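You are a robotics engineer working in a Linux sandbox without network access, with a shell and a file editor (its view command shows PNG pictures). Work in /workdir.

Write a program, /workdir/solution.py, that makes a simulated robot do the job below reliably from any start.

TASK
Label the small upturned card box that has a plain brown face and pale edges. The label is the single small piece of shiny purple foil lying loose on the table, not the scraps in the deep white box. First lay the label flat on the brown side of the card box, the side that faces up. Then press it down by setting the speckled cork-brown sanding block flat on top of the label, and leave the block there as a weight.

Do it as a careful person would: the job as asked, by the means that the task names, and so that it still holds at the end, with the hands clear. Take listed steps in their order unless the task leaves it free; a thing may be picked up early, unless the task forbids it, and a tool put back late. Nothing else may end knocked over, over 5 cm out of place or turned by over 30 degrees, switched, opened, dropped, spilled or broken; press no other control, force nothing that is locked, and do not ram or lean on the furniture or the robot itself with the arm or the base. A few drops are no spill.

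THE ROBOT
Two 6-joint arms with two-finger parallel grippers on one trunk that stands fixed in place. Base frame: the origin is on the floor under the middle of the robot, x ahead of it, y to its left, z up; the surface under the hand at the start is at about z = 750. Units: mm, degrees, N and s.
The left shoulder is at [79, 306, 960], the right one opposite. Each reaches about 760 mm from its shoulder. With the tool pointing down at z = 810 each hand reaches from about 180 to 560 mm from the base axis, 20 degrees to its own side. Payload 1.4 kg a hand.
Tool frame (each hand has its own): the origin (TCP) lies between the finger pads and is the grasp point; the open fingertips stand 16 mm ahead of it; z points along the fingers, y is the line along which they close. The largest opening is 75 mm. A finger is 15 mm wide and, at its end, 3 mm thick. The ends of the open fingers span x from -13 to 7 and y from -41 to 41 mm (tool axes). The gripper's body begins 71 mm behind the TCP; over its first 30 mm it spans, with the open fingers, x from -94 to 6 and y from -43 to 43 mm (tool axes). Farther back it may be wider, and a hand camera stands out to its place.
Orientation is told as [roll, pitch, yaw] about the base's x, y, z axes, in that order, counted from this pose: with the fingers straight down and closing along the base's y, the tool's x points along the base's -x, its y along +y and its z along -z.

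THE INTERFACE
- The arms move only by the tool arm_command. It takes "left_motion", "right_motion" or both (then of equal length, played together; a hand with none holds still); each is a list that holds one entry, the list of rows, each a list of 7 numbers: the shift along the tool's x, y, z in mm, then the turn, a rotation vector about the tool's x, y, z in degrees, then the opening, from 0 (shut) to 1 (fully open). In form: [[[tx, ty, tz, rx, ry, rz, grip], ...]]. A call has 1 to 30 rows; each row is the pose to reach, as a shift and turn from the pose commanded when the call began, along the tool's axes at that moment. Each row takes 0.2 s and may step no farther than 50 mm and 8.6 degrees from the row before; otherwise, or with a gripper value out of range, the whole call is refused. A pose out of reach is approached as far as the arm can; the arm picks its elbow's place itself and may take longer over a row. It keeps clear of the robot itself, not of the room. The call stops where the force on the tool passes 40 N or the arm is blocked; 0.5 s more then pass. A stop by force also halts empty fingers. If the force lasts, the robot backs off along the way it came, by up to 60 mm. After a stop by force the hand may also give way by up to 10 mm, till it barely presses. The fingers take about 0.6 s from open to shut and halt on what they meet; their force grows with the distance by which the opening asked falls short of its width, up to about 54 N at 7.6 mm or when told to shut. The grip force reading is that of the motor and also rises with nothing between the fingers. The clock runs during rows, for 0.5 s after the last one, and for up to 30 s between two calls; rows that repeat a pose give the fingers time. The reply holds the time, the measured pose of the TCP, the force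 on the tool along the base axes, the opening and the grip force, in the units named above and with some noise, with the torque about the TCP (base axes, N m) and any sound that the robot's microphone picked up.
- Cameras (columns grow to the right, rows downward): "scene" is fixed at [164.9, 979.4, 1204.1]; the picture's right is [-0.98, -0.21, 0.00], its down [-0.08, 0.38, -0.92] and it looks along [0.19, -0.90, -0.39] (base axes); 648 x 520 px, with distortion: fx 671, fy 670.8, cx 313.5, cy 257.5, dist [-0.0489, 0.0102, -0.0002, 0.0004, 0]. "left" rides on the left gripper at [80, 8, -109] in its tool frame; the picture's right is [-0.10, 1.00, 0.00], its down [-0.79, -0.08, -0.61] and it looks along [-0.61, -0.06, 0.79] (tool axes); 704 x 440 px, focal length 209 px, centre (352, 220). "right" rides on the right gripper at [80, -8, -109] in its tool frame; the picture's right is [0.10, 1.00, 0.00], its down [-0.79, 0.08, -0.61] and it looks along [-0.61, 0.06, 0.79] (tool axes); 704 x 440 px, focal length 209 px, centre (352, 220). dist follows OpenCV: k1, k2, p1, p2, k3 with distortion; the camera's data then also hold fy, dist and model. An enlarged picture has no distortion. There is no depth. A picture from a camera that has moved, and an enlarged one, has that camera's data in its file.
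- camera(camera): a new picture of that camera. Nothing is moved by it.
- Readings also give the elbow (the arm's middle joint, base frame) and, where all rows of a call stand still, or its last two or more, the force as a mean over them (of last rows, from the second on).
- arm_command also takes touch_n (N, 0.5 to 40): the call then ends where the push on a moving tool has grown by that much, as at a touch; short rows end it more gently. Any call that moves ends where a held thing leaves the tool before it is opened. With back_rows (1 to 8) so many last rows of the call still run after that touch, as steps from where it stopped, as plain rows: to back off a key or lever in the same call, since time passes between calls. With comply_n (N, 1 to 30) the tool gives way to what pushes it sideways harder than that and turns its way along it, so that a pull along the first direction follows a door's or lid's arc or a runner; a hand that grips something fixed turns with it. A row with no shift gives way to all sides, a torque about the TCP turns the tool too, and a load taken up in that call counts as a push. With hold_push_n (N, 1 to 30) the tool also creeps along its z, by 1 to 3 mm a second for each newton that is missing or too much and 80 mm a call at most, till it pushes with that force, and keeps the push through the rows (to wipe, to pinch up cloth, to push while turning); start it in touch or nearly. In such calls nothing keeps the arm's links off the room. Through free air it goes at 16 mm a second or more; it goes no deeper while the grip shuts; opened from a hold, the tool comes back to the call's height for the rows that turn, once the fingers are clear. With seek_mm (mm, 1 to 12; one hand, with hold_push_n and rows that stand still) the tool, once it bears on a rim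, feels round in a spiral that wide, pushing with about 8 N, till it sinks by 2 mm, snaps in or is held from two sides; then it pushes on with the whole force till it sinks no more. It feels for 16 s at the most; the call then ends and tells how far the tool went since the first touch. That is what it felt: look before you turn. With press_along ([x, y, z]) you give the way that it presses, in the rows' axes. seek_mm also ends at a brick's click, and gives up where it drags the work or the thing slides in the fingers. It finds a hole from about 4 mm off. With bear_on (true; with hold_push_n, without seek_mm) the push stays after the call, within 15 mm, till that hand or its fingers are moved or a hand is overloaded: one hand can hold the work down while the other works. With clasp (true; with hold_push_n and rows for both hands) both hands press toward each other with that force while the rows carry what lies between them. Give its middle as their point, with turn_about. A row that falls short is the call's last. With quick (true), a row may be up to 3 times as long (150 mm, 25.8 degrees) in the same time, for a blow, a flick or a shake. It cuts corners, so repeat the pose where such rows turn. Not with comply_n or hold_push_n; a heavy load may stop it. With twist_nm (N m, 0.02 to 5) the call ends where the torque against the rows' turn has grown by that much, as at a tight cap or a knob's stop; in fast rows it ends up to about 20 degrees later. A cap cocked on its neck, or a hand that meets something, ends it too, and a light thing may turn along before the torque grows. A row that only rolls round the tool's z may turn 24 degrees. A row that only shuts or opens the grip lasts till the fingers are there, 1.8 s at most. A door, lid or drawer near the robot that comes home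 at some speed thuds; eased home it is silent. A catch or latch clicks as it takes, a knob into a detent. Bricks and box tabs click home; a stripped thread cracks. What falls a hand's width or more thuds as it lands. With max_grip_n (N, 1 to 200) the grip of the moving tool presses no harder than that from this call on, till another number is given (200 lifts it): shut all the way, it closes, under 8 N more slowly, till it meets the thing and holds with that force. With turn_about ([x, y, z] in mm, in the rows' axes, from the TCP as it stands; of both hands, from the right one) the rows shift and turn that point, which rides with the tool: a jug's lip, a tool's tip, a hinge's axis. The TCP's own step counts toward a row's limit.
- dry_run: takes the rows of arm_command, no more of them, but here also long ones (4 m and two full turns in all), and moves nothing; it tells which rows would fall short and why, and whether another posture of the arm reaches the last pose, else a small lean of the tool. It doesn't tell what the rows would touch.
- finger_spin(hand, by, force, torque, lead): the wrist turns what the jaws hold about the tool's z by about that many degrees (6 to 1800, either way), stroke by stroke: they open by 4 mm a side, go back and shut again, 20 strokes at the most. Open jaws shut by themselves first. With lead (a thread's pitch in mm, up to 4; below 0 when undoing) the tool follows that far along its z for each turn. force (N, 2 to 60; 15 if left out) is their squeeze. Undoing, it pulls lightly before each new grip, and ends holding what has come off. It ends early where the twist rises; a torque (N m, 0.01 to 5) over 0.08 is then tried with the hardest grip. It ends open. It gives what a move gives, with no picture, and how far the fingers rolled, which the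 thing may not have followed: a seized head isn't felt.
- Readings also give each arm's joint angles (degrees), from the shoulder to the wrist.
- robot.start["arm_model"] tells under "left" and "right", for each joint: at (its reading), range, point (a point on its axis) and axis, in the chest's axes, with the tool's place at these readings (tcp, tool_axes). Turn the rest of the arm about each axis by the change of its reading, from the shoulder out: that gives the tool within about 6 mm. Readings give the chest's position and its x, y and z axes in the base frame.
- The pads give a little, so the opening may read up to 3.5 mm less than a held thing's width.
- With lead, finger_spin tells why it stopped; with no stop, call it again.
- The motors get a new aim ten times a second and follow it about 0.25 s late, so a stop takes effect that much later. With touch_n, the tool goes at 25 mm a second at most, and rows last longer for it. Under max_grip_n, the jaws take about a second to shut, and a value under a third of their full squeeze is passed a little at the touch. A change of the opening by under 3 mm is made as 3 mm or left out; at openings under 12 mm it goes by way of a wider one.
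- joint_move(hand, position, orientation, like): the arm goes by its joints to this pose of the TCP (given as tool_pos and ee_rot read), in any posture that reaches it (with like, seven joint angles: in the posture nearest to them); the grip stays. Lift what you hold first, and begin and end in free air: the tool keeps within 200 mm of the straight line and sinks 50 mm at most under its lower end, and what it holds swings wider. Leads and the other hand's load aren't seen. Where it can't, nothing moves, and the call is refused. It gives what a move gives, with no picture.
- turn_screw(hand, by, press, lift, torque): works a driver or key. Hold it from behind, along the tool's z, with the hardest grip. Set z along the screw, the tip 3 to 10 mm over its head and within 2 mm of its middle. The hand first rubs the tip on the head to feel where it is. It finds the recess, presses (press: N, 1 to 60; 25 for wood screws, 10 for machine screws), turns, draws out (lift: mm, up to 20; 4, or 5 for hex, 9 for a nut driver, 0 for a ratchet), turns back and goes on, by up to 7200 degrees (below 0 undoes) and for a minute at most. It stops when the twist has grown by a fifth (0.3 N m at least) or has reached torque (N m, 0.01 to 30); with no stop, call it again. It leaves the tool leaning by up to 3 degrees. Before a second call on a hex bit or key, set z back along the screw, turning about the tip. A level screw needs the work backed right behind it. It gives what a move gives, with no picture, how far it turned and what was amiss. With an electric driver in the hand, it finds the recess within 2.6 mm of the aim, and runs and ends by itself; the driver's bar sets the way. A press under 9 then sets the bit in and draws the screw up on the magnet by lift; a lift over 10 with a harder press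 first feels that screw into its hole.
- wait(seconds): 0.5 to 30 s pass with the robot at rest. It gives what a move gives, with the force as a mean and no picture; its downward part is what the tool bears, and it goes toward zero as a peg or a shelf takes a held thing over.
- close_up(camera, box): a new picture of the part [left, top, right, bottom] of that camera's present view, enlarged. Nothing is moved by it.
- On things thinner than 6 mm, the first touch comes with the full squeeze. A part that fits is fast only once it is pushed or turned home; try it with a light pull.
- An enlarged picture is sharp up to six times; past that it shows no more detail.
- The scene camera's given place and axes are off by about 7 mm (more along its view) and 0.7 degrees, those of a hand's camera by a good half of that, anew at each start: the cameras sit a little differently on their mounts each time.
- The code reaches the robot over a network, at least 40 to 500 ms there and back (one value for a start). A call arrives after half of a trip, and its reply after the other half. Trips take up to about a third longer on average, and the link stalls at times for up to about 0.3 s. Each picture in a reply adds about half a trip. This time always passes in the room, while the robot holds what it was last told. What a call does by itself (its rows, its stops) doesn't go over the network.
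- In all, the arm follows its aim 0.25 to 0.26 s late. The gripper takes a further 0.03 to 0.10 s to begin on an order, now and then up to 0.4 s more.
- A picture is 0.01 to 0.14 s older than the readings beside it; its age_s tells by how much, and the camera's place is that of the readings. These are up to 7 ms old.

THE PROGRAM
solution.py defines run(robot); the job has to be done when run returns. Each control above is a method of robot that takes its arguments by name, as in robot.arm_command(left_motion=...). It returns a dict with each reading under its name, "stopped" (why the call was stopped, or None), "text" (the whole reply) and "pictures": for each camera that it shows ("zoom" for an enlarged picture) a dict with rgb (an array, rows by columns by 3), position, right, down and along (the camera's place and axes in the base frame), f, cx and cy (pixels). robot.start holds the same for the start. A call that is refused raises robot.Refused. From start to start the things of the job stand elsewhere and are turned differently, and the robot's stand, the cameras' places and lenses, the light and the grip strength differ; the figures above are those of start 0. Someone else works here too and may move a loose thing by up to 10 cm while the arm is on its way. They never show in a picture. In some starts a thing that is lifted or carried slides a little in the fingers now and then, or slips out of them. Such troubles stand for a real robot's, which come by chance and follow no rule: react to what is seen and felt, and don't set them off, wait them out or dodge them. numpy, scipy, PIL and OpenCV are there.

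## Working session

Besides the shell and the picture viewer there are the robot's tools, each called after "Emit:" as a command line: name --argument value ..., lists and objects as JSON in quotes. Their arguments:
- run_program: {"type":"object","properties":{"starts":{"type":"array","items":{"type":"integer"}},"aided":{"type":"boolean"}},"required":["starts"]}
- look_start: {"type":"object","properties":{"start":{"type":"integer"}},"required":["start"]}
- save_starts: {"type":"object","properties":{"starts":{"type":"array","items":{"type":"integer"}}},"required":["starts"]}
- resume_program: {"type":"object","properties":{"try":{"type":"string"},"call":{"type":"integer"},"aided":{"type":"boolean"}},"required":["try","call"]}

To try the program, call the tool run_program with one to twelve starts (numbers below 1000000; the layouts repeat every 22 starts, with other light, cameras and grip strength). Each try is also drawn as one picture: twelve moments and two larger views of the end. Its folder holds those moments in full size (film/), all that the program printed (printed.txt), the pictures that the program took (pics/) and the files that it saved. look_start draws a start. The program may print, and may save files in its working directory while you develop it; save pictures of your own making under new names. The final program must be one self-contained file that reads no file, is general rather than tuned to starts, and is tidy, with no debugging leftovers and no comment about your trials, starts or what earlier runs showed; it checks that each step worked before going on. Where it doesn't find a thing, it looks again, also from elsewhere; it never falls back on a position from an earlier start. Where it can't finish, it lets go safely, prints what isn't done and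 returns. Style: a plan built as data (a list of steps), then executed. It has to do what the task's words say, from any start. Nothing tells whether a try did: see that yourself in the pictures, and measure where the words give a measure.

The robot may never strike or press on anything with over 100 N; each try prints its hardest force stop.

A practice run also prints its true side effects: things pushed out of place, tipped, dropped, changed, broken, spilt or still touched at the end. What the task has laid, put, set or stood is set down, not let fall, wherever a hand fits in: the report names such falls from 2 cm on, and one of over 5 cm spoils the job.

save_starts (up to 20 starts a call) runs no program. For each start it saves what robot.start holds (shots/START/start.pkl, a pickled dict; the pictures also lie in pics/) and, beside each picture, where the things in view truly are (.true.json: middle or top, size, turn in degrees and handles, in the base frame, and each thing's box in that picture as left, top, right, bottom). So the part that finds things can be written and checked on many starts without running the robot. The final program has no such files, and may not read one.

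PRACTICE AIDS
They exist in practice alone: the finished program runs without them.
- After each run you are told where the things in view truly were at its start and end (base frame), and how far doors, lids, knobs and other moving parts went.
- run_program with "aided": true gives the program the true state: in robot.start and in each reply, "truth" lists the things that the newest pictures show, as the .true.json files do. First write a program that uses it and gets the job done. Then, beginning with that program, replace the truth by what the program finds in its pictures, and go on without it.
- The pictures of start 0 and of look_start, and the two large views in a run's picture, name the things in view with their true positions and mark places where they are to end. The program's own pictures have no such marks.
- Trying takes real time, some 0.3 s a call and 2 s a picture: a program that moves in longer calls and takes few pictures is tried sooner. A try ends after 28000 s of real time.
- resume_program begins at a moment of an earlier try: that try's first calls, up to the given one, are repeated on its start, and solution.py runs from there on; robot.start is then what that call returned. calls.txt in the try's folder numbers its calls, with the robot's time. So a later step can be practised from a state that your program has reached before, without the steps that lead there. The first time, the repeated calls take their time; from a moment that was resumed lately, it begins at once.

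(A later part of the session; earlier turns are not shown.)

```bash
cd /workdir; cat src_v4/a_head.py src_v4/b_arm.py
```

```text
"""Label the upturned card box with the purple foil and weigh the label down with the sanding block.

The left hand does the job. The right hand only brings a thing nearer if the left cannot reach it.
Lengths are in mm and angles in degrees, in the base frame unless said otherwise.
"""
from collections import namedtuple

import cv2
import numpy as np
from scipy.spatial.transform import Rotation

Thing = namedtuple("Thing", "name length width height")
Place = namedtuple("Place", "xy yaw z")  # middle, direction of the long side, height of what it lies on
Hold = namedtuple("Hold", "offset turn below")  # a thing's place as seen from the fingertips that hold it

BOX = Thing("card box", 120.0, 92.0, 69.0)
BLOCK = Thing("sanding block", 110.0, 62.0, 30.0)
LABEL = Thing("label", 68.0, 48.0, 6.0)
PALE_EDGE = 2.0  # width of the rim round the box's brown face

TABLE_Z = 750.0
BOX_TOP = TABLE_Z + BOX.height
TRAVEL_Z = BOX_TOP + 45.0
WORK_AREA = np.array([[130.0, -420.0], [670.0, 660.0]])

OPEN, SHUT = 75.0, 0.4  # openings; with the foil between them the fingers stay wider than SHUT
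TIP_AHEAD = 16.0  # from the TCP to the ends of the fingers


class Setback(Exception):
    """A step did not have the effect that it should have had."""


# ---------------------------------------------------------------- geometry

def rotation(vector):
    return Rotation.from_rotvec(vector, degrees=True).as_matrix()


def rotation_vector(matrix):
    return Rotation.from_matrix(matrix).as_rotvec(degrees=True)


def spin(angle):
    return rotation([0.0, 0.0, angle])


def pointing_down(yaw, pitch=0.0, roll=0.0):
    """Tool axes. The camera looks along `yaw`; a pitch swings the fingers that way, a roll lifts the left one."""
    return spin(yaw) @ rotation([roll, 0.0, 0.0]) @ rotation([0.0, -pitch, 0.0]) @ np.diag([-1.0, 1.0, -1.0])


def axes_of(picture):
    return Rotation.from_matrix(np.column_stack([picture[key] for key in ("right", "down", "along")])).as_matrix()


def direction(angle):
    return np.array([np.cos(np.radians(angle)), np.sin(np.radians(angle))])


def bearing(vector):
    return np.degrees(np.arctan2(vector[1], vector[0]))


def wrap(angle, period=360.0):
    return (angle + period / 2) % period - period / 2


def distance(a, b):
    return float(np.linalg.norm(np.subtract(a, b)))


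def rectangle(place, length, width, height=0.0):
    """Corners of a level rectangle that lies `height` above a place."""
    along, across = direction(place.yaw) * length / 2, direction(place.yaw + 90) * width / 2
    return np.array([[*(place.xy + i * along + j * across), place.z + height]
                     for i, j in ((1, 1), (-1, 1), (-1, -1), (1, -1))])


def cuboid(thing, place):
    return np.vstack([rectangle(place, thing.length, thing.width, h) for h in (thing.height, 0.0)])


def offset_in(place, xy):
    """Points as seen from a place: along and across its long side."""
    return (np.asarray(xy) - place.xy) @ spin(place.yaw)[:2, :2]


def moved(place, offset, turn=0.0):
    """The place that lies at this offset from another, in the other's own axes."""
    return Place(place.xy + spin(place.yaw)[:2, :2] @ offset, place.yaw + turn, place.z)


def carried(place, before, after):
    """Where a thing is once the rectangle on which it lies has gone from one place to another."""
    after = Place(after.xy, before.yaw + wrap(after.yaw - before.yaw, 180), place.z)
    return moved(after, offset_in(before, place.xy), place.yaw - before.yaw)


def held_place(hand, hold):
    return moved(hand, hold.offset, hold.turn)._replace(z=hand.z - hold.below)


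def hand_place(place, hold, near_yaw):
    """Where the fingertips are when they hold a thing at this place; of the two yaws, the nearer one."""
    yaw = near_yaw + wrap(place.yaw - hold.turn - near_yaw, 180)
    return moved(Place(place.xy, yaw, place.z + hold.below), np.negative(hold.offset))


def above(place, height=0.0):
    return np.array([*place.xy, place.z + height])


def hull(points):
    return points[cv2.convexHull(points.astype(np.float32), returnPoints=False)[:, 0]]


def beyond(polygon, points):
    """Signed distance of each point from each side of a convex polygon, positive outside."""
    sides = np.roll(polygon, -1, axis=0) - polygon
    normals = sides[:, ::-1] * [1, -1] / np.linalg.norm(sides, axis=1)[:, None]
    normals *= np.sign(((polygon - polygon.mean(axis=0)) * normals).sum(axis=1))[:, None]
    return points @ normals.T - (polygon * normals).sum(axis=1)


def gap(one, other):
    """Room between two convex polygons; negative where they overlap."""
    return max(beyond(one, other).min(axis=0).max(), beyond(other, one).min(axis=0).max())


# ---------------------------------------------------------------- arms

class Linkage:
    """Forward and inverse kinematics of one arm, up to the point between its fingertips."""

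    # kept from each joint's ends; an arm whose elbow is almost straight follows its rows badly
    MARGINS = np.array([[3.0, -3.0], [3.0, -3.0], [39.0, -18.0], [2.0, -2.0], [3.0, -3.0], [4.0, -4.0]])

    def __init__(self, model, chest):
        self.used = [i for i, (low, high) in enumerate(model["range"]) if high > low]
        self.home = np.array(model["at"])[self.used]
        self.range = np.array(model["range"])[self.used] + self.MARGINS
        self.points = np.array(model["point"])[self.used] + chest
        axes = np.array(model["axis"])[self.used]
        self.axes = axes / np.linalg.norm(axes, axis=1)[:, None]
        self.tool = Rotation.from_matrix(np.transpose(model["tool_axes"])).as_matrix()
        self.tip = np.array(model["tcp"]) + chest + TIP_AHEAD * self.tool[:, 2]
        self.foot = self.points[0, :2]

    def _chain(self, joints):
        turn, shift, axes, points = np.eye(3), np.zeros(3), [], []
        for axis, point, own in zip(self.axes, self.points, rotation(self.axes * (joints - self.home)[:, None])):
            axes.append(turn @ axis)
            points.append(turn @ point + shift)
            turn, shift = turn @ own, shift + turn @ (point - own @ point)
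        return turn @ self.tip + shift, turn @ self.tool, np.array(axes), np.array(points)

    def pose(self, joints):
        return self._chain(joints)[:2]

    def heading(self, joints):
        """Bearing of the upright plane in which the arm bends."""
        return joints[0] * self.axes[0, 2]

    def solve(self, position, axes, seed):
        """Joint angles for a pose, or None if the arm has none."""
        joints = np.array(seed, float)
        for _ in range(40):
            at, facing, joint_axes, points = self._chain(joints)
            error = np.r_[position - at, rotation_vector(axes @ facing.T)]
            if np.abs(error).max() < 1e-3:
                return wrap(joints)
            jacobian = np.vstack([np.radians(np.cross(joint_axes, at - points)).T, joint_axes.T])
            step = np.linalg.lstsq(jacobian, error, rcond=None)[0]
            joints += step * min(1.0, 25.0 / np.abs(step).max())
        return None

    def allows(self, joints):
        return joints is not None and bool(((joints > self.range[:, 0]) & (joints < self.range[:, 1])).all())


# How far a hand's bias may change between two pictures: mostly, at worst, and as it seems when its load slides.
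DRIFT, JUMP, SLIDING = (0.3, 0.3, 1.2), (1.0, 1.0, 4.0), (3.0, 3.0, 15.0)


class Calibration:
    """How a hand and its camera truly lie against the readings, learnt from the hand's own pictures."""

    def __init__(self, picture, position, axes):
        self.bias = np.zeros(3)  # lean about the arm's heading, lean across it, height
        self.spread = np.diag([3.0, 3.5, 5.0]) ** 2
        self.twist, self.twist_spread = 0.0, 4.0 ** 2  # turn about the vertical
        self.sightings = {}
        self.nominal_mount = axes.T @ (picture["position"] - position)
        self.mount_shifts = []
        self.camera_axes = axes.T @ axes_of(picture)

    @property
    def mount(self):
        return self.nominal_mount + (np.median(self.mount_shifts, axis=0) if self.mount_shifts else 0.0)

    def error(self, heading, bias=None):
        """Shift, and turn about the fingertips, that lead from a read pose to the true one."""
        bias = self.bias if bias is None else bias
        return np.array([0.0, 0.0, bias[2]]), spin(self.twist) @ rotation(spin(heading) @ [bias[0], bias[1], 0.0])

    def learn_height(self, read_z, true_z):
        gain = self.spread[:, 2] / (self.spread[2, 2] + DRIFT[2] ** 2)
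        self.bias = self.bias + gain * (true_z - read_z - self.bias[2])
        self.spread = self.spread - np.outer(gain, self.spread[2])
        self.bias[2] = true_z - read_z

    def learn_twist(self, thing, hand_xy, place):
        """A thing that stays put must seem to move against the hand; any angle between the two is the twist."""
        seen = spin(-self.twist)[:2, :2] @ (place.xy - hand_xy)
        now = hand_xy, seen, place.yaw - self.twist
        before = self.sightings.setdefault(thing, now)
        moved, seemed = hand_xy - before[0], before[1] - seen
        span = np.linalg.norm(moved)
        if span < 50 and abs(np.linalg.norm(seemed) - span) < 8:
            return
        self.sightings[thing] = now
        if abs(np.linalg.norm(seemed) - span) < 5 + 0.04 * span and abs(wrap(now[2] - before[2], 180)) < 3:
            noise = np.degrees(4.0 / span) ** 2 + 1.0
            surprise = wrap(bearing(moved) - bearing(seemed) - self.twist)
            if surprise ** 2 < 9 * (self.twist_spread + noise):
                gain = self.twist_spread / (self.twist_spread + noise)
                self.twist += gain * surprise
                self.twist_spread *= 1 - gain


class Arm:
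    """One arm with its fingers pointing down. Its poses are the calibrated ones of the point between the tips."""

    FAST, CARRY, SLOW, CREEP = 36.0, 22.0, 10.0, 5.0  # largest step of a row
    NEAREST = 205.0  # least x of the fingertips
    FRICTION = np.array([0.2, 0.7, 0.42, 0.32, 0.15, 0.32])  # how far a joint trails its aim
    SAG = np.array([0.0, -0.1, 0.1, -0.1, 0.0, -0.05])
    STIFFNESS = 350.0  # push of the soft arm for each mm that it is held up, times its reach
    LEVEL = -0.6  # roll at which the two fingertips bear about alike

    def __init__(self, robot, side):
        self.robot, self.side = robot, side
        self.linkage = Linkage(robot.start["arm_model"][side], np.array(robot.start["chest position"]))
        self._take(robot.start)
        self.aim = self.joints.copy()
        self.opening, self.pitch, self.roll = OPEN, 0.0, self.LEVEL
        self.roll_step = 0.0
        self.load, self.hold = None, None
        self.white = None
        self.calibration = Calibration(robot.start["pictures"][side], *self.linkage.pose(self.joints))

    def _read(self, position, axes, coarse):
        fine = self.linkage.solve(position, axes, coarse)
        self.joints = coarse if fine is None else fine

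    def _take(self, reply):
        axes = Rotation.from_euler("xyz", reply[f"{self.side}_ee_rot"], degrees=True).as_matrix() @ pointing_down(0)
        self._read(reply[f"{self.side}_tool_pos"] + TIP_AHEAD * axes[:, 2], axes,
                   np.array(reply[f"{self.side}_joint angles"])[self.linkage.used])
        self.width = reply[f"{self.side}_grip_width"]

    def pose(self, joints=None, bias=None):
        joints = self.joints if joints is None else joints
        position, axes = self.linkage.pose(joints)
        shift, turn = self.calibration.error(self.linkage.heading(joints), bias)
        return position + shift, turn @ axes

    @property
    def position(self):
        return self.pose()[0]

    @property
    def yaw(self):
        position, axes = self.pose()
        return self._unwound(position, bearing(axes[:, 1]) - 90)

    @property
    def place(self):
        return Place(self.position[:2], self.yaw, self.position[2])

    @property
    def travel_z(self):
        """Height at which the hand and its load pass over the box and what lies on it."""
        return TRAVEL_Z + (0.0 if self.load is None else self.hold.below)

    def heading(self, position):
        return bearing(position[:2] - self.linkage.foot)

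    def _unwound(self, position, yaw):
        """The yaw as the wrist reaches it, counted on from the arm's heading."""
        return self.heading(position) + wrap(yaw - self.heading(position))

    def _solve(self, position, axes, seed):
        for _ in range(2):
            if seed is not None:
                shift, turn = self.calibration.error(self.linkage.heading(seed))
                seed = self.linkage.solve(position - shift, turn.T @ axes, seed)
        return seed

    def reaches(self, position, yaw, pitch=None):
        """Whether the arm has this pose, with the hand and its camera clear of the robot's own stand."""
        ahead, aside = direction(yaw)
        if position[0] < self.NEAREST + 25 * abs(aside) + 70 * max(0.0, -ahead):
            return False
        axes = pointing_down(yaw, self.pitch if pitch is None else pitch)
        return self.linkage.allows(self._solve(np.array(position, float), axes, self.linkage.home))

    def within_reach(self, position, yaw):
        """The position, drawn toward the middle of the arm's range as far as it has to be."""
        inward = np.r_[direction(bearing(self.linkage.foot + [300.0, 0.0] - position[:2])), 0.0]
        for back in np.arange(0.0, 300.0, 10.0):
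            if self.reaches(position + back * inward, yaw):
                return position + back * inward
        raise Setback(f"the {self.side} arm cannot get near {np.round(position)}")

    def _play(self, aims, openings):
        """Send joint aims as rows of tool poses."""
        for first in range(0, len(aims), 30):
            position, axes = self.linkage.pose(self.aim)
            rows = []
            for aim, opening in zip(aims[first:first + 30], openings[first:first + 30]):
                to, facing = self.linkage.pose(aim)
                shift = to - position - TIP_AHEAD * (facing - axes)[:, 2]
                rows.append(np.r_[axes.T @ shift, rotation_vector(axes.T @ facing), opening / OPEN].tolist())
            reply = self.robot.arm_command(**{f"{self.side}_motion": [rows]})
            self._take(reply)
            self.aim, self.opening = aim, opening
            if reply["stopped"]:
                self.aim = self.joints.copy()
                raise Setback(f"the {self.side} arm was stopped: {reply['stopped']}")
            if "out of reach" in reply["text"]:
                self.aim = min(aims, key=lambda aim: distance(aim, self.joints))
                raise Setback(f"the {self.side} arm fell short of a pose")

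    def move(self, position, yaw=None, pace=FAST):
        """Go in a straight line, leading each joint by as much as it trails; tell the joint angles of the goal."""
        goal, (start, axes), start_yaw = np.array(position, float), self.pose(), self.yaw
        turn = 0.0 if yaw is None else self._unwound(goal, yaw) - start_yaw
        lean = rotation_vector(axes @ pointing_down(start_yaw, self.pitch, self.roll).T)
        swing = abs(turn) + np.linalg.norm(lean)
        count = int(np.ceil(1.5 * max(distance(start, goal) / pace, swing / min(6.5, pace / 4), 1.0)))
        lead = np.clip(self.aim - self.joints - self.SAG, -1.6 * self.FRICTION, 1.6 * self.FRICTION)
        joints, anchor, slack = self.joints, self.joints, self.joints + self.SAG + lead
        aims = list(np.linspace(self.aim, slack, 1 + int(np.abs(slack - self.aim).max() / 2.5))[1:])
        for share in np.linspace(0, 1, count + 1)[1:]:
            share = share * share * (3 - 2 * share)
            facing = rotation((1 - share) * lean) @ pointing_down(start_yaw + share * turn, self.pitch, self.roll)
            joints = self._solve(start + share * (goal - start), facing, joints)
            if joints is None:
                raise Setback(f"the {self.side} arm cannot reach {np.round(goal)}")
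            way = np.sign(joints - anchor) * (np.abs(joints - anchor) > 0.06)
            lead = np.where(way != 0, way * np.maximum(self.FRICTION, way * lead * (count < 5)), lead)
            anchor = np.where(way != 0, joints, anchor)
            aims.append(joints + self.SAG + lead)
        self._play(aims + aims[-1:], [self.opening] * (len(aims) + 1))
        return joints

    def _fly(self, position, yaw, pace):
        """Move through free air, where a large error can only mean that the robot's aim is not the one kept here."""
        joints = self.move(self.within_reach(position, yaw), yaw, pace)
        (goal, facing), (at, axes) = self.pose(joints), self.pose()
        if distance(at, goal) > 6 or np.linalg.norm(rotation_vector(axes @ facing.T)) > 2:
            self.aim = self.aim + self.joints - joints

    def rise(self):
        here = self.place
        if here.z < self.travel_z - 6:
            self._fly([*here.xy, self.travel_z], here.yaw, self.CARRY)

    def travel(self, position, yaw, upright=False):
        """Rise, then go as near as the arm can to a position at the height of travel or over it."""
        self.rise()
        if upright and self.load is None:
            self.pitch = 0.0
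        self._fly([*position[:2], max(position[2], self.travel_z)], yaw, self.CARRY if self.load else self.FAST)

    def settle(self, position, yaw, pace=SLOW):
        """Move, then correct if the readings are well off."""
        self.move(position, yaw, pace)
        for _ in range(2):
            if distance(self.position, position) > 4:
                self.move(position, yaw, self.SLOW)

    def touch_lightly(self, hand, search=14.0, step=1.5):
        """Sink at a place in small steps until the tips no longer keep up, which has to be near its height."""
        self.move(above(hand, search), hand.yaw, self.CREEP)
        lead, lags = self.aim - self.joints, [0.0]
        position, axes = self.pose()
        for depth in np.arange(step, 2 * search, step):
            joints = self._solve(position - [0.0, 0.0, depth], axes, self.joints)
            self._play([joints + lead], [self.opening])
            lags.append(self.position[2] - (position[2] - depth))
            steps, rise = (3, 2.0) if depth < search - 4 else (2, 0.75)  # high up it takes more to be sure
            if lags[-1] - min(lags[-1 - steps:]) > rise * step:
                return
        raise Setback(f"the {self.side} hand did not touch down at the height of {hand.z:.0f}")

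    def depth_for(self, hand, push):
        """How far below a surface the tips have to aim in order to push on it with about so many newtons."""
        return max(4.0, push * distance(hand.xy, self.linkage.foot) / self.STIFFNESS)

    def bear_down(self, hand, push, search=12.0):
        """Sink at a place until the tips stay so far above their aim that they push as hard as asked."""
        lag = self.depth_for(hand, push)
        for depth in np.arange(lag, lag + search, 2.5):
            self.move(above(hand, -depth), hand.yaw, self.CREEP)
            if self.position[2] > hand.z + search:
                break
            if self.position[2] - (hand.z - depth) > lag:
                return
            hand = hand._replace(xy=self.position[:2])  # a sideways pull would tilt the hand
        raise Setback(f"the {self.side} hand did not come to bear at the height of {hand.z:.0f}")

    def ease(self, finger):
        """From the next move on, bear less on the left (1) or right (-1) finger; by less if it was the other last."""
        self.roll_step = finger * (0.3 if finger * self.roll_step < -0.1 else 0.55)
        self.roll = np.clip(self.roll + self.roll_step, -3.0, 2.0)

    def grip(self, *openings):
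        """Take the fingers through these openings, one after the other."""
        self._play([self.aim] * (len(openings) + 1), [*openings, openings[-1]])

    def let_go(self, *openings):
        self.load, self.hold = None, None
        self.grip(*openings)

    def look(self):
        """A picture of the hand's camera, whose place also tells where the arm has come to rest."""
        picture = self.robot.camera(camera=self.side)["pictures"][self.side]
        axes = axes_of(picture) @ self.calibration.camera_axes.T
        self._read(picture["position"] - axes @ self.calibration.nominal_mount, axes, self.joints)
        return View(self, picture)
```

```bash
cd /workdir; cat src_v4/c_vision.py
```

```text
# ---------------------------------------------------------------- seeing

def grown(mask, radius):
    disc = cv2.getStructuringElement(cv2.MORPH_ELLIPSE, (2 * radius + 1, 2 * radius + 1))
    return cv2.dilate(mask.astype(np.uint8), disc) > 0


def shrunk(mask, radius):
    return ~grown(~mask, radius)


def table_grid(cell):
    """Points all over the work area, as rows along x and columns along y."""
    return np.stack(np.meshgrid(*(np.arange(*span, cell) for span in WORK_AREA.T), indexing="ij"), axis=-1)


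class View:
    """A picture of a hand's camera, sorted into colours, with the geometry to measure in it."""

    FINGERTIP = (6.5, 1.9, -0.5)  # the corner that the camera sees: tool x, y beyond the opening, z

    def __init__(self, arm, picture):
        self.arm, self.joints = arm, arm.joints
        self.focal, self.centre = picture["f"], np.array([picture["cx"], picture["cy"]])
        self.shape = picture["rgb"].shape[:2]
        rgb = cv2.GaussianBlur(picture["rgb"].astype(np.float32), (0, 0), 0.8) + 2
        rgb /= self._white(rgb)
        red, green, blue = np.log(rgb).transpose(2, 0, 1)
        self.brightness = rgb.max(axis=2)
        self.purple = (red - green > 0.3) & (blue - green > 0.3) & (self.brightness > 0.1)
        self.brown = ((red - blue > 0.45) & (red - green > 0.19) & (red - green < 0.52) & (green - blue > 0.12)
                      & (green - blue < 0.75) & (self.brightness > 0.3))
        self.pale = (np.abs(red - blue) < 0.45) & (self.brightness > 0.38) & ~self.purple
        self.cloth = self.pale & (np.abs(red - blue) < 0.22) & (np.abs(red - green) < 0.12)
        self.dark = (self.brightness <= 0.38) & (np.abs(red - blue) < 0.45) & ~self.purple
        grain = cv2.medianBlur(cv2.cornerMinEigenVal(red, 7), 5)
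        self.speckled = self.brown & (grain > 0.018 ** 2) & ~grown(self.purple, 7)
        self.hidden = self.dark.copy()
        if arm.load is None and arm.width > OPEN - 2:
            self._learn_mount()

    def hide(self, thing, place):
        """Leave out of account the part of the picture that a thing covers."""
        self.hidden |= grown(self.region(cuboid(thing, place)), 8)

    def _white(self, rgb):
        """Colour of the tablecloth, against which all other colours are judged."""
        samples = self.sample(rgb, table_grid(10.0), TABLE_Z).reshape(-1, 3)
        samples = samples[samples.min(axis=1) > 25]
        tint = np.log(samples[:, :2] / samples[:, 1:])
        samples = samples[(np.abs(tint - [-0.04, 0.0]) < 0.15).all(axis=1)]
        if len(samples) > 60:
            self.arm.white = np.median(samples[samples[:, 1] > 0.65 * np.percentile(samples[:, 1], 95)], axis=0)
        return np.percentile(rgb, 85, axis=(0, 1)) if self.arm.white is None else self.arm.white

    def camera(self, bias=None):
        position, axes = self.arm.pose(self.joints, bias)
        return position + axes @ self.arm.calibration.mount, axes @ self.arm.calibration.camera_axes

    def project(self, points, bias=None):
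        origin, axes = self.camera(bias)
        local = (np.asarray(points) - origin) @ axes
        return self.centre + self.focal * local[..., :2] / np.maximum(local[..., 2:], 1.0)

    def on_level(self, pixels, z):
        """Where the lines of sight through these pixels meet a level plane."""
        origin, axes = self.camera()
        rays = np.c_[(pixels - self.centre) / self.focal, np.ones(len(pixels))] @ axes.T
        return origin[:2] + rays[:, :2] * (z - origin[2]) / np.minimum(rays[:, 2:], -1e-3)

    def sample(self, image, grid, z):
        """The image as a map from above, of a level plane; 0 where the picture does not show it."""
        pixels = self.project(np.dstack([grid, np.full(grid.shape[:2], z)])).astype(np.float32)
        return cv2.remap(image.astype(np.float32), np.clip(pixels, -9, 9999), None, cv2.INTER_LINEAR)

    def region(self, points):
        """Mask of what a convex body with these corners covers."""
        mask = np.zeros(self.shape, np.uint8)
        cv2.fillConvexPoly(mask, np.int32(np.round(np.clip(hull(self.project(points)), -9999, 9999))), 1)
        return mask > 0

    def _learn_mount(self):
        """Find how the camera sits on the hand from where it sees the two fingertips."""
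        calibration, equations, values = self.arm.calibration, [], []
        right, down, along = calibration.camera_axes.T
        for side in (-1, 1):
            x, outward, z = self.FINGERTIP
            tip = np.array([x, side * (self.arm.width / 2 + outward), z]) - calibration.nominal_mount
            pixel = self._fingertip(self.centre + self.focal * np.array([tip @ right, tip @ down]) / (tip @ along))
            if pixel is None:
                return
            for axis, slope in zip((right, down), (pixel - self.centre) / self.focal):
                equations.append(axis - slope * along)
                values.append(equations[-1] @ tip)
        shift = np.linalg.lstsq(np.array(equations), np.array(values), rcond=None)[0]
        if np.linalg.norm(shift) < 15 and np.abs(np.array(equations) @ shift - values).max() < 0.8:
            calibration.mount_shifts.append(shift)

    def _fingertip(self, near, reach=26, zoom=4):
        """The point of the dark finger that rises into a window round `near`, if it stands out clearly."""
        left, top = np.int32(near) - reach
        window = np.s_[top:top + 2 * reach, left:left + 2 * reach]
        light = cv2.resize(np.where(self.purple, 1.0, self.brightness)[window], None, fx=zoom, fy=zoom,
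                           interpolation=cv2.INTER_CUBIC)
        level = 0.5 * (np.percentile(light[-8 * zoom:], 8) + np.percentile(light, 60))
        labels = cv2.connectedComponents((light < level).astype(np.uint8), connectivity=4)[1]
        rising = labels[-1][labels[-1] > 0]
        if level < 0.3 or not len(rising):
            return None
        rows, columns = np.nonzero(labels == np.bincount(rising).argmax())
        end, neck = columns[rows < rows.min() + 2 * zoom], columns[rows < rows.min() + 9 * zoom]
        if not 2 * zoom < rows.min() < (2 * reach - 10) * zoom or np.ptp(end) > 8 * zoom or np.ptp(neck) > 17 * zoom:
            return None
        return np.array([left, top]) + (np.array([end.mean(), rows.min() - 0.5]) + 0.5) / zoom - 0.5


def outline_points(thing, place):
    """Corners of the part of a thing that shows as one brown patch."""
    if thing is BOX:
        return rectangle(place, BOX.length - 2 * PALE_EDGE, BOX.width - 2 * PALE_EDGE, BOX.height)
    return cuboid(thing, place)


def likely_places(view, thing, patch, z, count=5, cell=4.0):
    """Places where a map from above shows a patch of the size of the thing's top."""
    grid = table_grid(cell)
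    votes = np.where(patch | view.purple & (thing is BOX), 1.0, -1.0)
    seen = view.sample(np.where(view.hidden, 0.0, votes), grid, z + thing.height)
    span = np.arange(-88.0, 89.0, cell)
    around = np.stack(np.meshgrid(span, span, indexing="ij"), axis=-1)
    yaws, scores = np.arange(0.0, 180.0, 7.5), []
    for yaw in yaws:
        out = (np.abs(offset_in(Place(0.0, yaw, z), around)) - [thing.length / 2, thing.width / 2]).max(axis=-1)
        inside, ring = out < -2, (out > 2) & (out < 14)
        kernel = inside / inside.sum() - 0.7 * ring / ring.sum()
        scores.append(cv2.filter2D(seen, -1, kernel, borderType=cv2.BORDER_CONSTANT))
    best, best_yaw = np.max(scores, axis=0), yaws[np.argmax(scores, axis=0)]
    camera = view.camera()[0]
    best[np.linalg.norm(grid - camera[:2], axis=-1) > 3 * (camera[2] - z - thing.height)] = 0  # seen too aslant
    for _ in range(count):
        index = np.unravel_index(best.argmax(), best.shape)
        if best[index] < 0.5:
            return
        yield Place(grid[index], best_yaw[index], z)
        best[np.linalg.norm(grid - grid[index], axis=-1) < 45] = 0


Fit = namedtuple("Fit", "place bias spread support doubt")


def fit_outline(view, thing, patch, edge, guess, play):
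    """Fit the thing's outline, and with it the hand's bias, to the edge of the patch found at `guess`.

    `play` is how far the bias may have changed since it was learnt: lean about and across the heading, height.
    `support` is the share of the outline that lies on that edge, `doubt` the share in plain view that does not.
    """
    calibration = view.arm.calibration
    labels = cv2.connectedComponents(patch.astype(np.uint8), connectivity=4)[1]
    covered = np.bincount(labels[view.region(outline_points(thing, guess)) & patch], minlength=1)
    if covered.max() < 150:
        return None
    patch = np.isin(labels, np.flatnonzero(covered > 0.15 * covered.max()))
    contours = cv2.findContours(patch.astype(np.uint8), cv2.RETR_EXTERNAL, cv2.CHAIN_APPROX_NONE)[0]
    points = np.vstack(contours)[:, 0]
    points = points[edge[points[:, 1], points[:, 0]]].astype(float)
    origin, axes = view.camera()
    per_mm = view.focal / max(40.0, ([*guess.xy, guess.z + thing.height] - origin) @ axes[:, 2])

    def outline(state):
        return hull(view.project(outline_points(thing, Place(state[:2], state[2], guess.z)), state[3:]))

    def misfit(state, chosen):
        return beyond(outline(state), chosen).max(axis=1) + 0.45

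    start = np.r_[guess.xy, guess.yaw, calibration.bias]
    prior = np.diag([30.0 ** -2, 30.0 ** -2, 20.0 ** -2, 0, 0, 0])
    prior[3:, 3:] = np.linalg.inv(calibration.spread + np.diag(play) ** 2)
    state, noise = start.copy(), 0.35 if thing is BOX else 1.2 if guess.z == TABLE_Z else 3.5
    for gate in (14, 11, 8, 6, 4, 3, 2, 1.5, 1.5):
        gate = max(gate * per_mm, 2.0, min(3 * noise, 5.0))
        chosen = points[np.abs(misfit(state, points)) < gate]
        if len(chosen) < 30:
            return None
        errors = misfit(state, chosen)
        slopes = np.column_stack([(misfit(state + 0.01 * unit, chosen) - errors) / 0.01 for unit in np.eye(6)])
        weights = 16 / (len(chosen) * max(noise, gate / 6) ** 2) / (1 + (3 * errors / gate) ** 2)
        information = slopes.T @ (weights[:, None] * slopes) + prior
        state = state - np.linalg.solve(information, slopes.T @ (weights * errors) + prior @ (state - start))

    place, corners = Place(state[:2], state[2], guess.z), outline(state)
    if np.abs(corners).max() > 3000:
        return None
    rim = np.vstack([np.linspace(a, b, int(distance(a, b) / 2) + 2)
                     for a, b in zip(corners, np.roll(corners, -1, axis=0))])
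    on_edge = np.linalg.norm(rim[:, None] - chosen, axis=-1).min(axis=1) < 2 + noise + 0.5 * per_mm
    pixels = np.clip(np.int32(np.round(rim)), 0, np.subtract(view.shape[::-1], 1))
    in_view = ~blind_spots(view)[pixels[:, 1], pixels[:, 0]]
    inside = np.zeros(view.shape, np.uint8)
    cv2.fillConvexPoly(inside, np.int32(corners), 1)
    inside = shrunk(inside > 0, 3) & ~grown(view.hidden | view.purple, 3)
    if not inside.any() or thing is BLOCK and view.speckled[inside].mean() < 0.2:
        return None
    unfilled = 1 - patch[inside].mean()
    return Fit(place, state[3:], np.linalg.inv(information)[3:, 3:], on_edge.mean(),
               max((in_view & ~on_edge).mean(), unfilled))


def blind_spots(view):
    """Where an outline cannot be judged: beside what is hidden or purple, and at the picture's border."""
    blind = grown(view.hidden | view.purple, 3)
    blind[:3] = blind[-3:] = blind[:, :3] = blind[:, -3:] = True
    return blind


def fit_solid(view, thing, z, expected=None):
    """The best fit of the box or the block, or None. Where it is expected, a smaller part of its outline will do."""
    if z > TABLE_Z:  # only its speckle tells the block from the brown face under it
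        patch, edge = shrunk(grown(view.speckled, 2), 2), ~blind_spots(view)
    else:
        patch, edge = view.brown, grown(view.pale, 3) & ~blind_spots(view)
    patch = grown(shrunk(patch & ~view.hidden, 1), 1)
    plays = [SLIDING] if thing is view.arm.load else [DRIFT, JUMP]
    fit = expected and expected.z == z and fit_outline(view, thing, patch, edge, expected, plays[0])
    if fit and fit.support > 0.3 and fit.doubt < 0.25 * fit.support:
        return fit
    guesses = list(likely_places(view, thing, patch, z))
    for play in plays:
        fits = [fit_outline(view, thing, patch, edge, guess, play) for guess in guesses]
        fits = [fit for fit in fits if fit and fit.support > 0.6 and fit.doubt < 0.25]
        if fits:
            return max(fits, key=lambda fit: fit.support - fit.doubt)
    return None


def find_solid(view, thing, expected=None):
    """The place of the box or the block on the table, or None. The hand's calibration learns from it."""
    fit = fit_solid(view, thing, TABLE_Z, expected)
    if fit is None:
        return None
    calibration, hand_xy = view.arm.calibration, view.arm.pose(view.joints)[0][:2]
    calibration.bias, calibration.spread = fit.bias, fit.spread
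    twist = calibration.twist
    if fit.support > 0.6:
        calibration.learn_twist(thing, hand_xy, fit.place)
    twist = calibration.twist - twist
    return Place(hand_xy + spin(twist)[:2, :2] @ (fit.place.xy - hand_xy), fit.place.yaw + twist, fit.place.z)


def lies_on(box, xy, margin=0.0):
    return bool((np.abs(offset_in(box, xy)) < [BOX.length / 2 - margin, BOX.width / 2 - margin]).all())


def find_block_on(view, box, expected=None):
    """The place of the block if it stands on the box, or None."""
    if (view.speckled & ~view.hidden & view.region(outline_points(BOX, box))).sum() < 400:
        return None
    fit = fit_solid(view, BLOCK, BOX_TOP, expected)
    return fit.place if fit and lies_on(box, fit.place.xy) else None


Sheet = namedtuple("Sheet", "place length width outline openness")  # openness: the share of its area that it covers


def purple_patches(view):
    """Outlines of the purple patches that lie by themselves in full view; scraps among other foils do not."""
    purple = view.purple & ~view.hidden
    count, labels = cv2.connectedComponents(grown(purple, 3).astype(np.uint8))
    at_border = np.r_[labels[0], labels[-1], labels[:, 0], labels[:, -1]]
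    for index in np.setdiff1d(np.flatnonzero(np.bincount(labels[purple], minlength=count) >= 30), at_border):
        patch = (labels == index) & purple
        ring = grown(patch, 9) & ~grown(patch, 4) & ~view.hidden & ~purple
        if ring.any() and (view.pale | view.brown)[ring].mean() > 0.8:
            yield hull(np.argwhere(patch)[:, ::-1]).astype(float)


def sheet_on(view, pixels, z):
    """The sheet that has this outline in the picture, if it lies at the height z."""
    outline = hull(view.on_level(pixels, z + LABEL.height)).astype(np.float32)
    middle, sides, yaw = cv2.minAreaRect(outline)
    place = Place(np.array(middle), yaw + (90 if sides[1] > sides[0] else 0), z)
    return Sheet(place, max(sides), min(sides), outline, cv2.contourArea(outline) / (LABEL.length * LABEL.width))


def find_label(view, box, expected=None):
    """The purple sheet on the box or on the table, or None. Folds of the cloth may part it into several patches."""
    patches, sheets = list(purple_patches(view)), []
    for pixels in patches:
        z = BOX_TOP if box and lies_on(box, sheet_on(view, pixels, BOX_TOP).place.xy) else TABLE_Z
        for other in patches:
            if sheet_on(view, np.vstack([pixels, other]), z).length < 1.2 * LABEL.length:
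                pixels = np.vstack([pixels, other])
        sheet = sheet_on(view, pixels, z)
        in_area = (np.clip(sheet.place.xy, *WORK_AREA) == sheet.place.xy).all()
        if in_area and sheet.width > 0.35 * LABEL.width and 0.5 < sheet.length / LABEL.length < 1.5:
            sheets.append(sheet)
    sheet = max(sheets, key=lambda sheet: sheet.openness, default=None)
    if sheet and expected and sheet.length < 0.85 * LABEL.length:  # so creased that either side may be the long one
        if abs(wrap(sheet.place.yaw - expected.yaw, 180)) > 45:
            return sheet._replace(place=moved(sheet.place, (0.0, 0.0), 90.0), length=sheet.width, width=sheet.length)
    return sheet


def foil_beside(view, block, cell=2.0):
    """The place of the foil that shows round the block on the box, or None if there is next to none."""
    grid = table_grid(cell)
    foil = grid[(view.sample(view.purple, grid, BOX_TOP) > 0.5) & (np.linalg.norm(grid - block.xy, axis=-1) < 130)]
    return block._replace(xy=foil.mean(axis=0)) if len(foil) * cell ** 2 > 0.1 * LABEL.length * LABEL.width else None


def label_offset(view):
    """The middle of the foil round the fingertips, as seen from them, or None if there is none."""
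    hand = view.arm.place
    near = view.region(cuboid(LABEL._replace(length=100.0, width=110.0), hand))
    pixels = np.argwhere(view.purple & near)[:, ::-1]
    if len(pixels) < 100:
        return None
    extent = offset_in(hand, sheet_on(view, hull(pixels).astype(float), hand.z).outline)
    return (extent.min(axis=0) + extent.max(axis=0)) / 2


def label_hold(view):
    """How the label lies between the fingertips, or None if it is not there."""
    offset = label_offset(view)
    return None if offset is None or view.arm.width < SHUT else view.arm.hold._replace(offset=offset)


def block_hold(view):
    """How the block lies in the fingers, or None if they are empty."""
    arm = view.arm
    if abs(arm.width - (BLOCK.width - 2)) > 5:
        return None
    expected = held_place(arm.place, arm.hold)
    fit = fit_solid(view, BLOCK, expected.z, expected)
    if fit is None or distance(fit.place.xy, expected.xy) > 30:
        return arm.hold
    slid = fit.bias[2] - arm.calibration.bias[2]
    return arm.hold._replace(offset=(offset_in(arm.place, fit.place.xy)[0], 0.0), below=arm.hold.below + slid)
```

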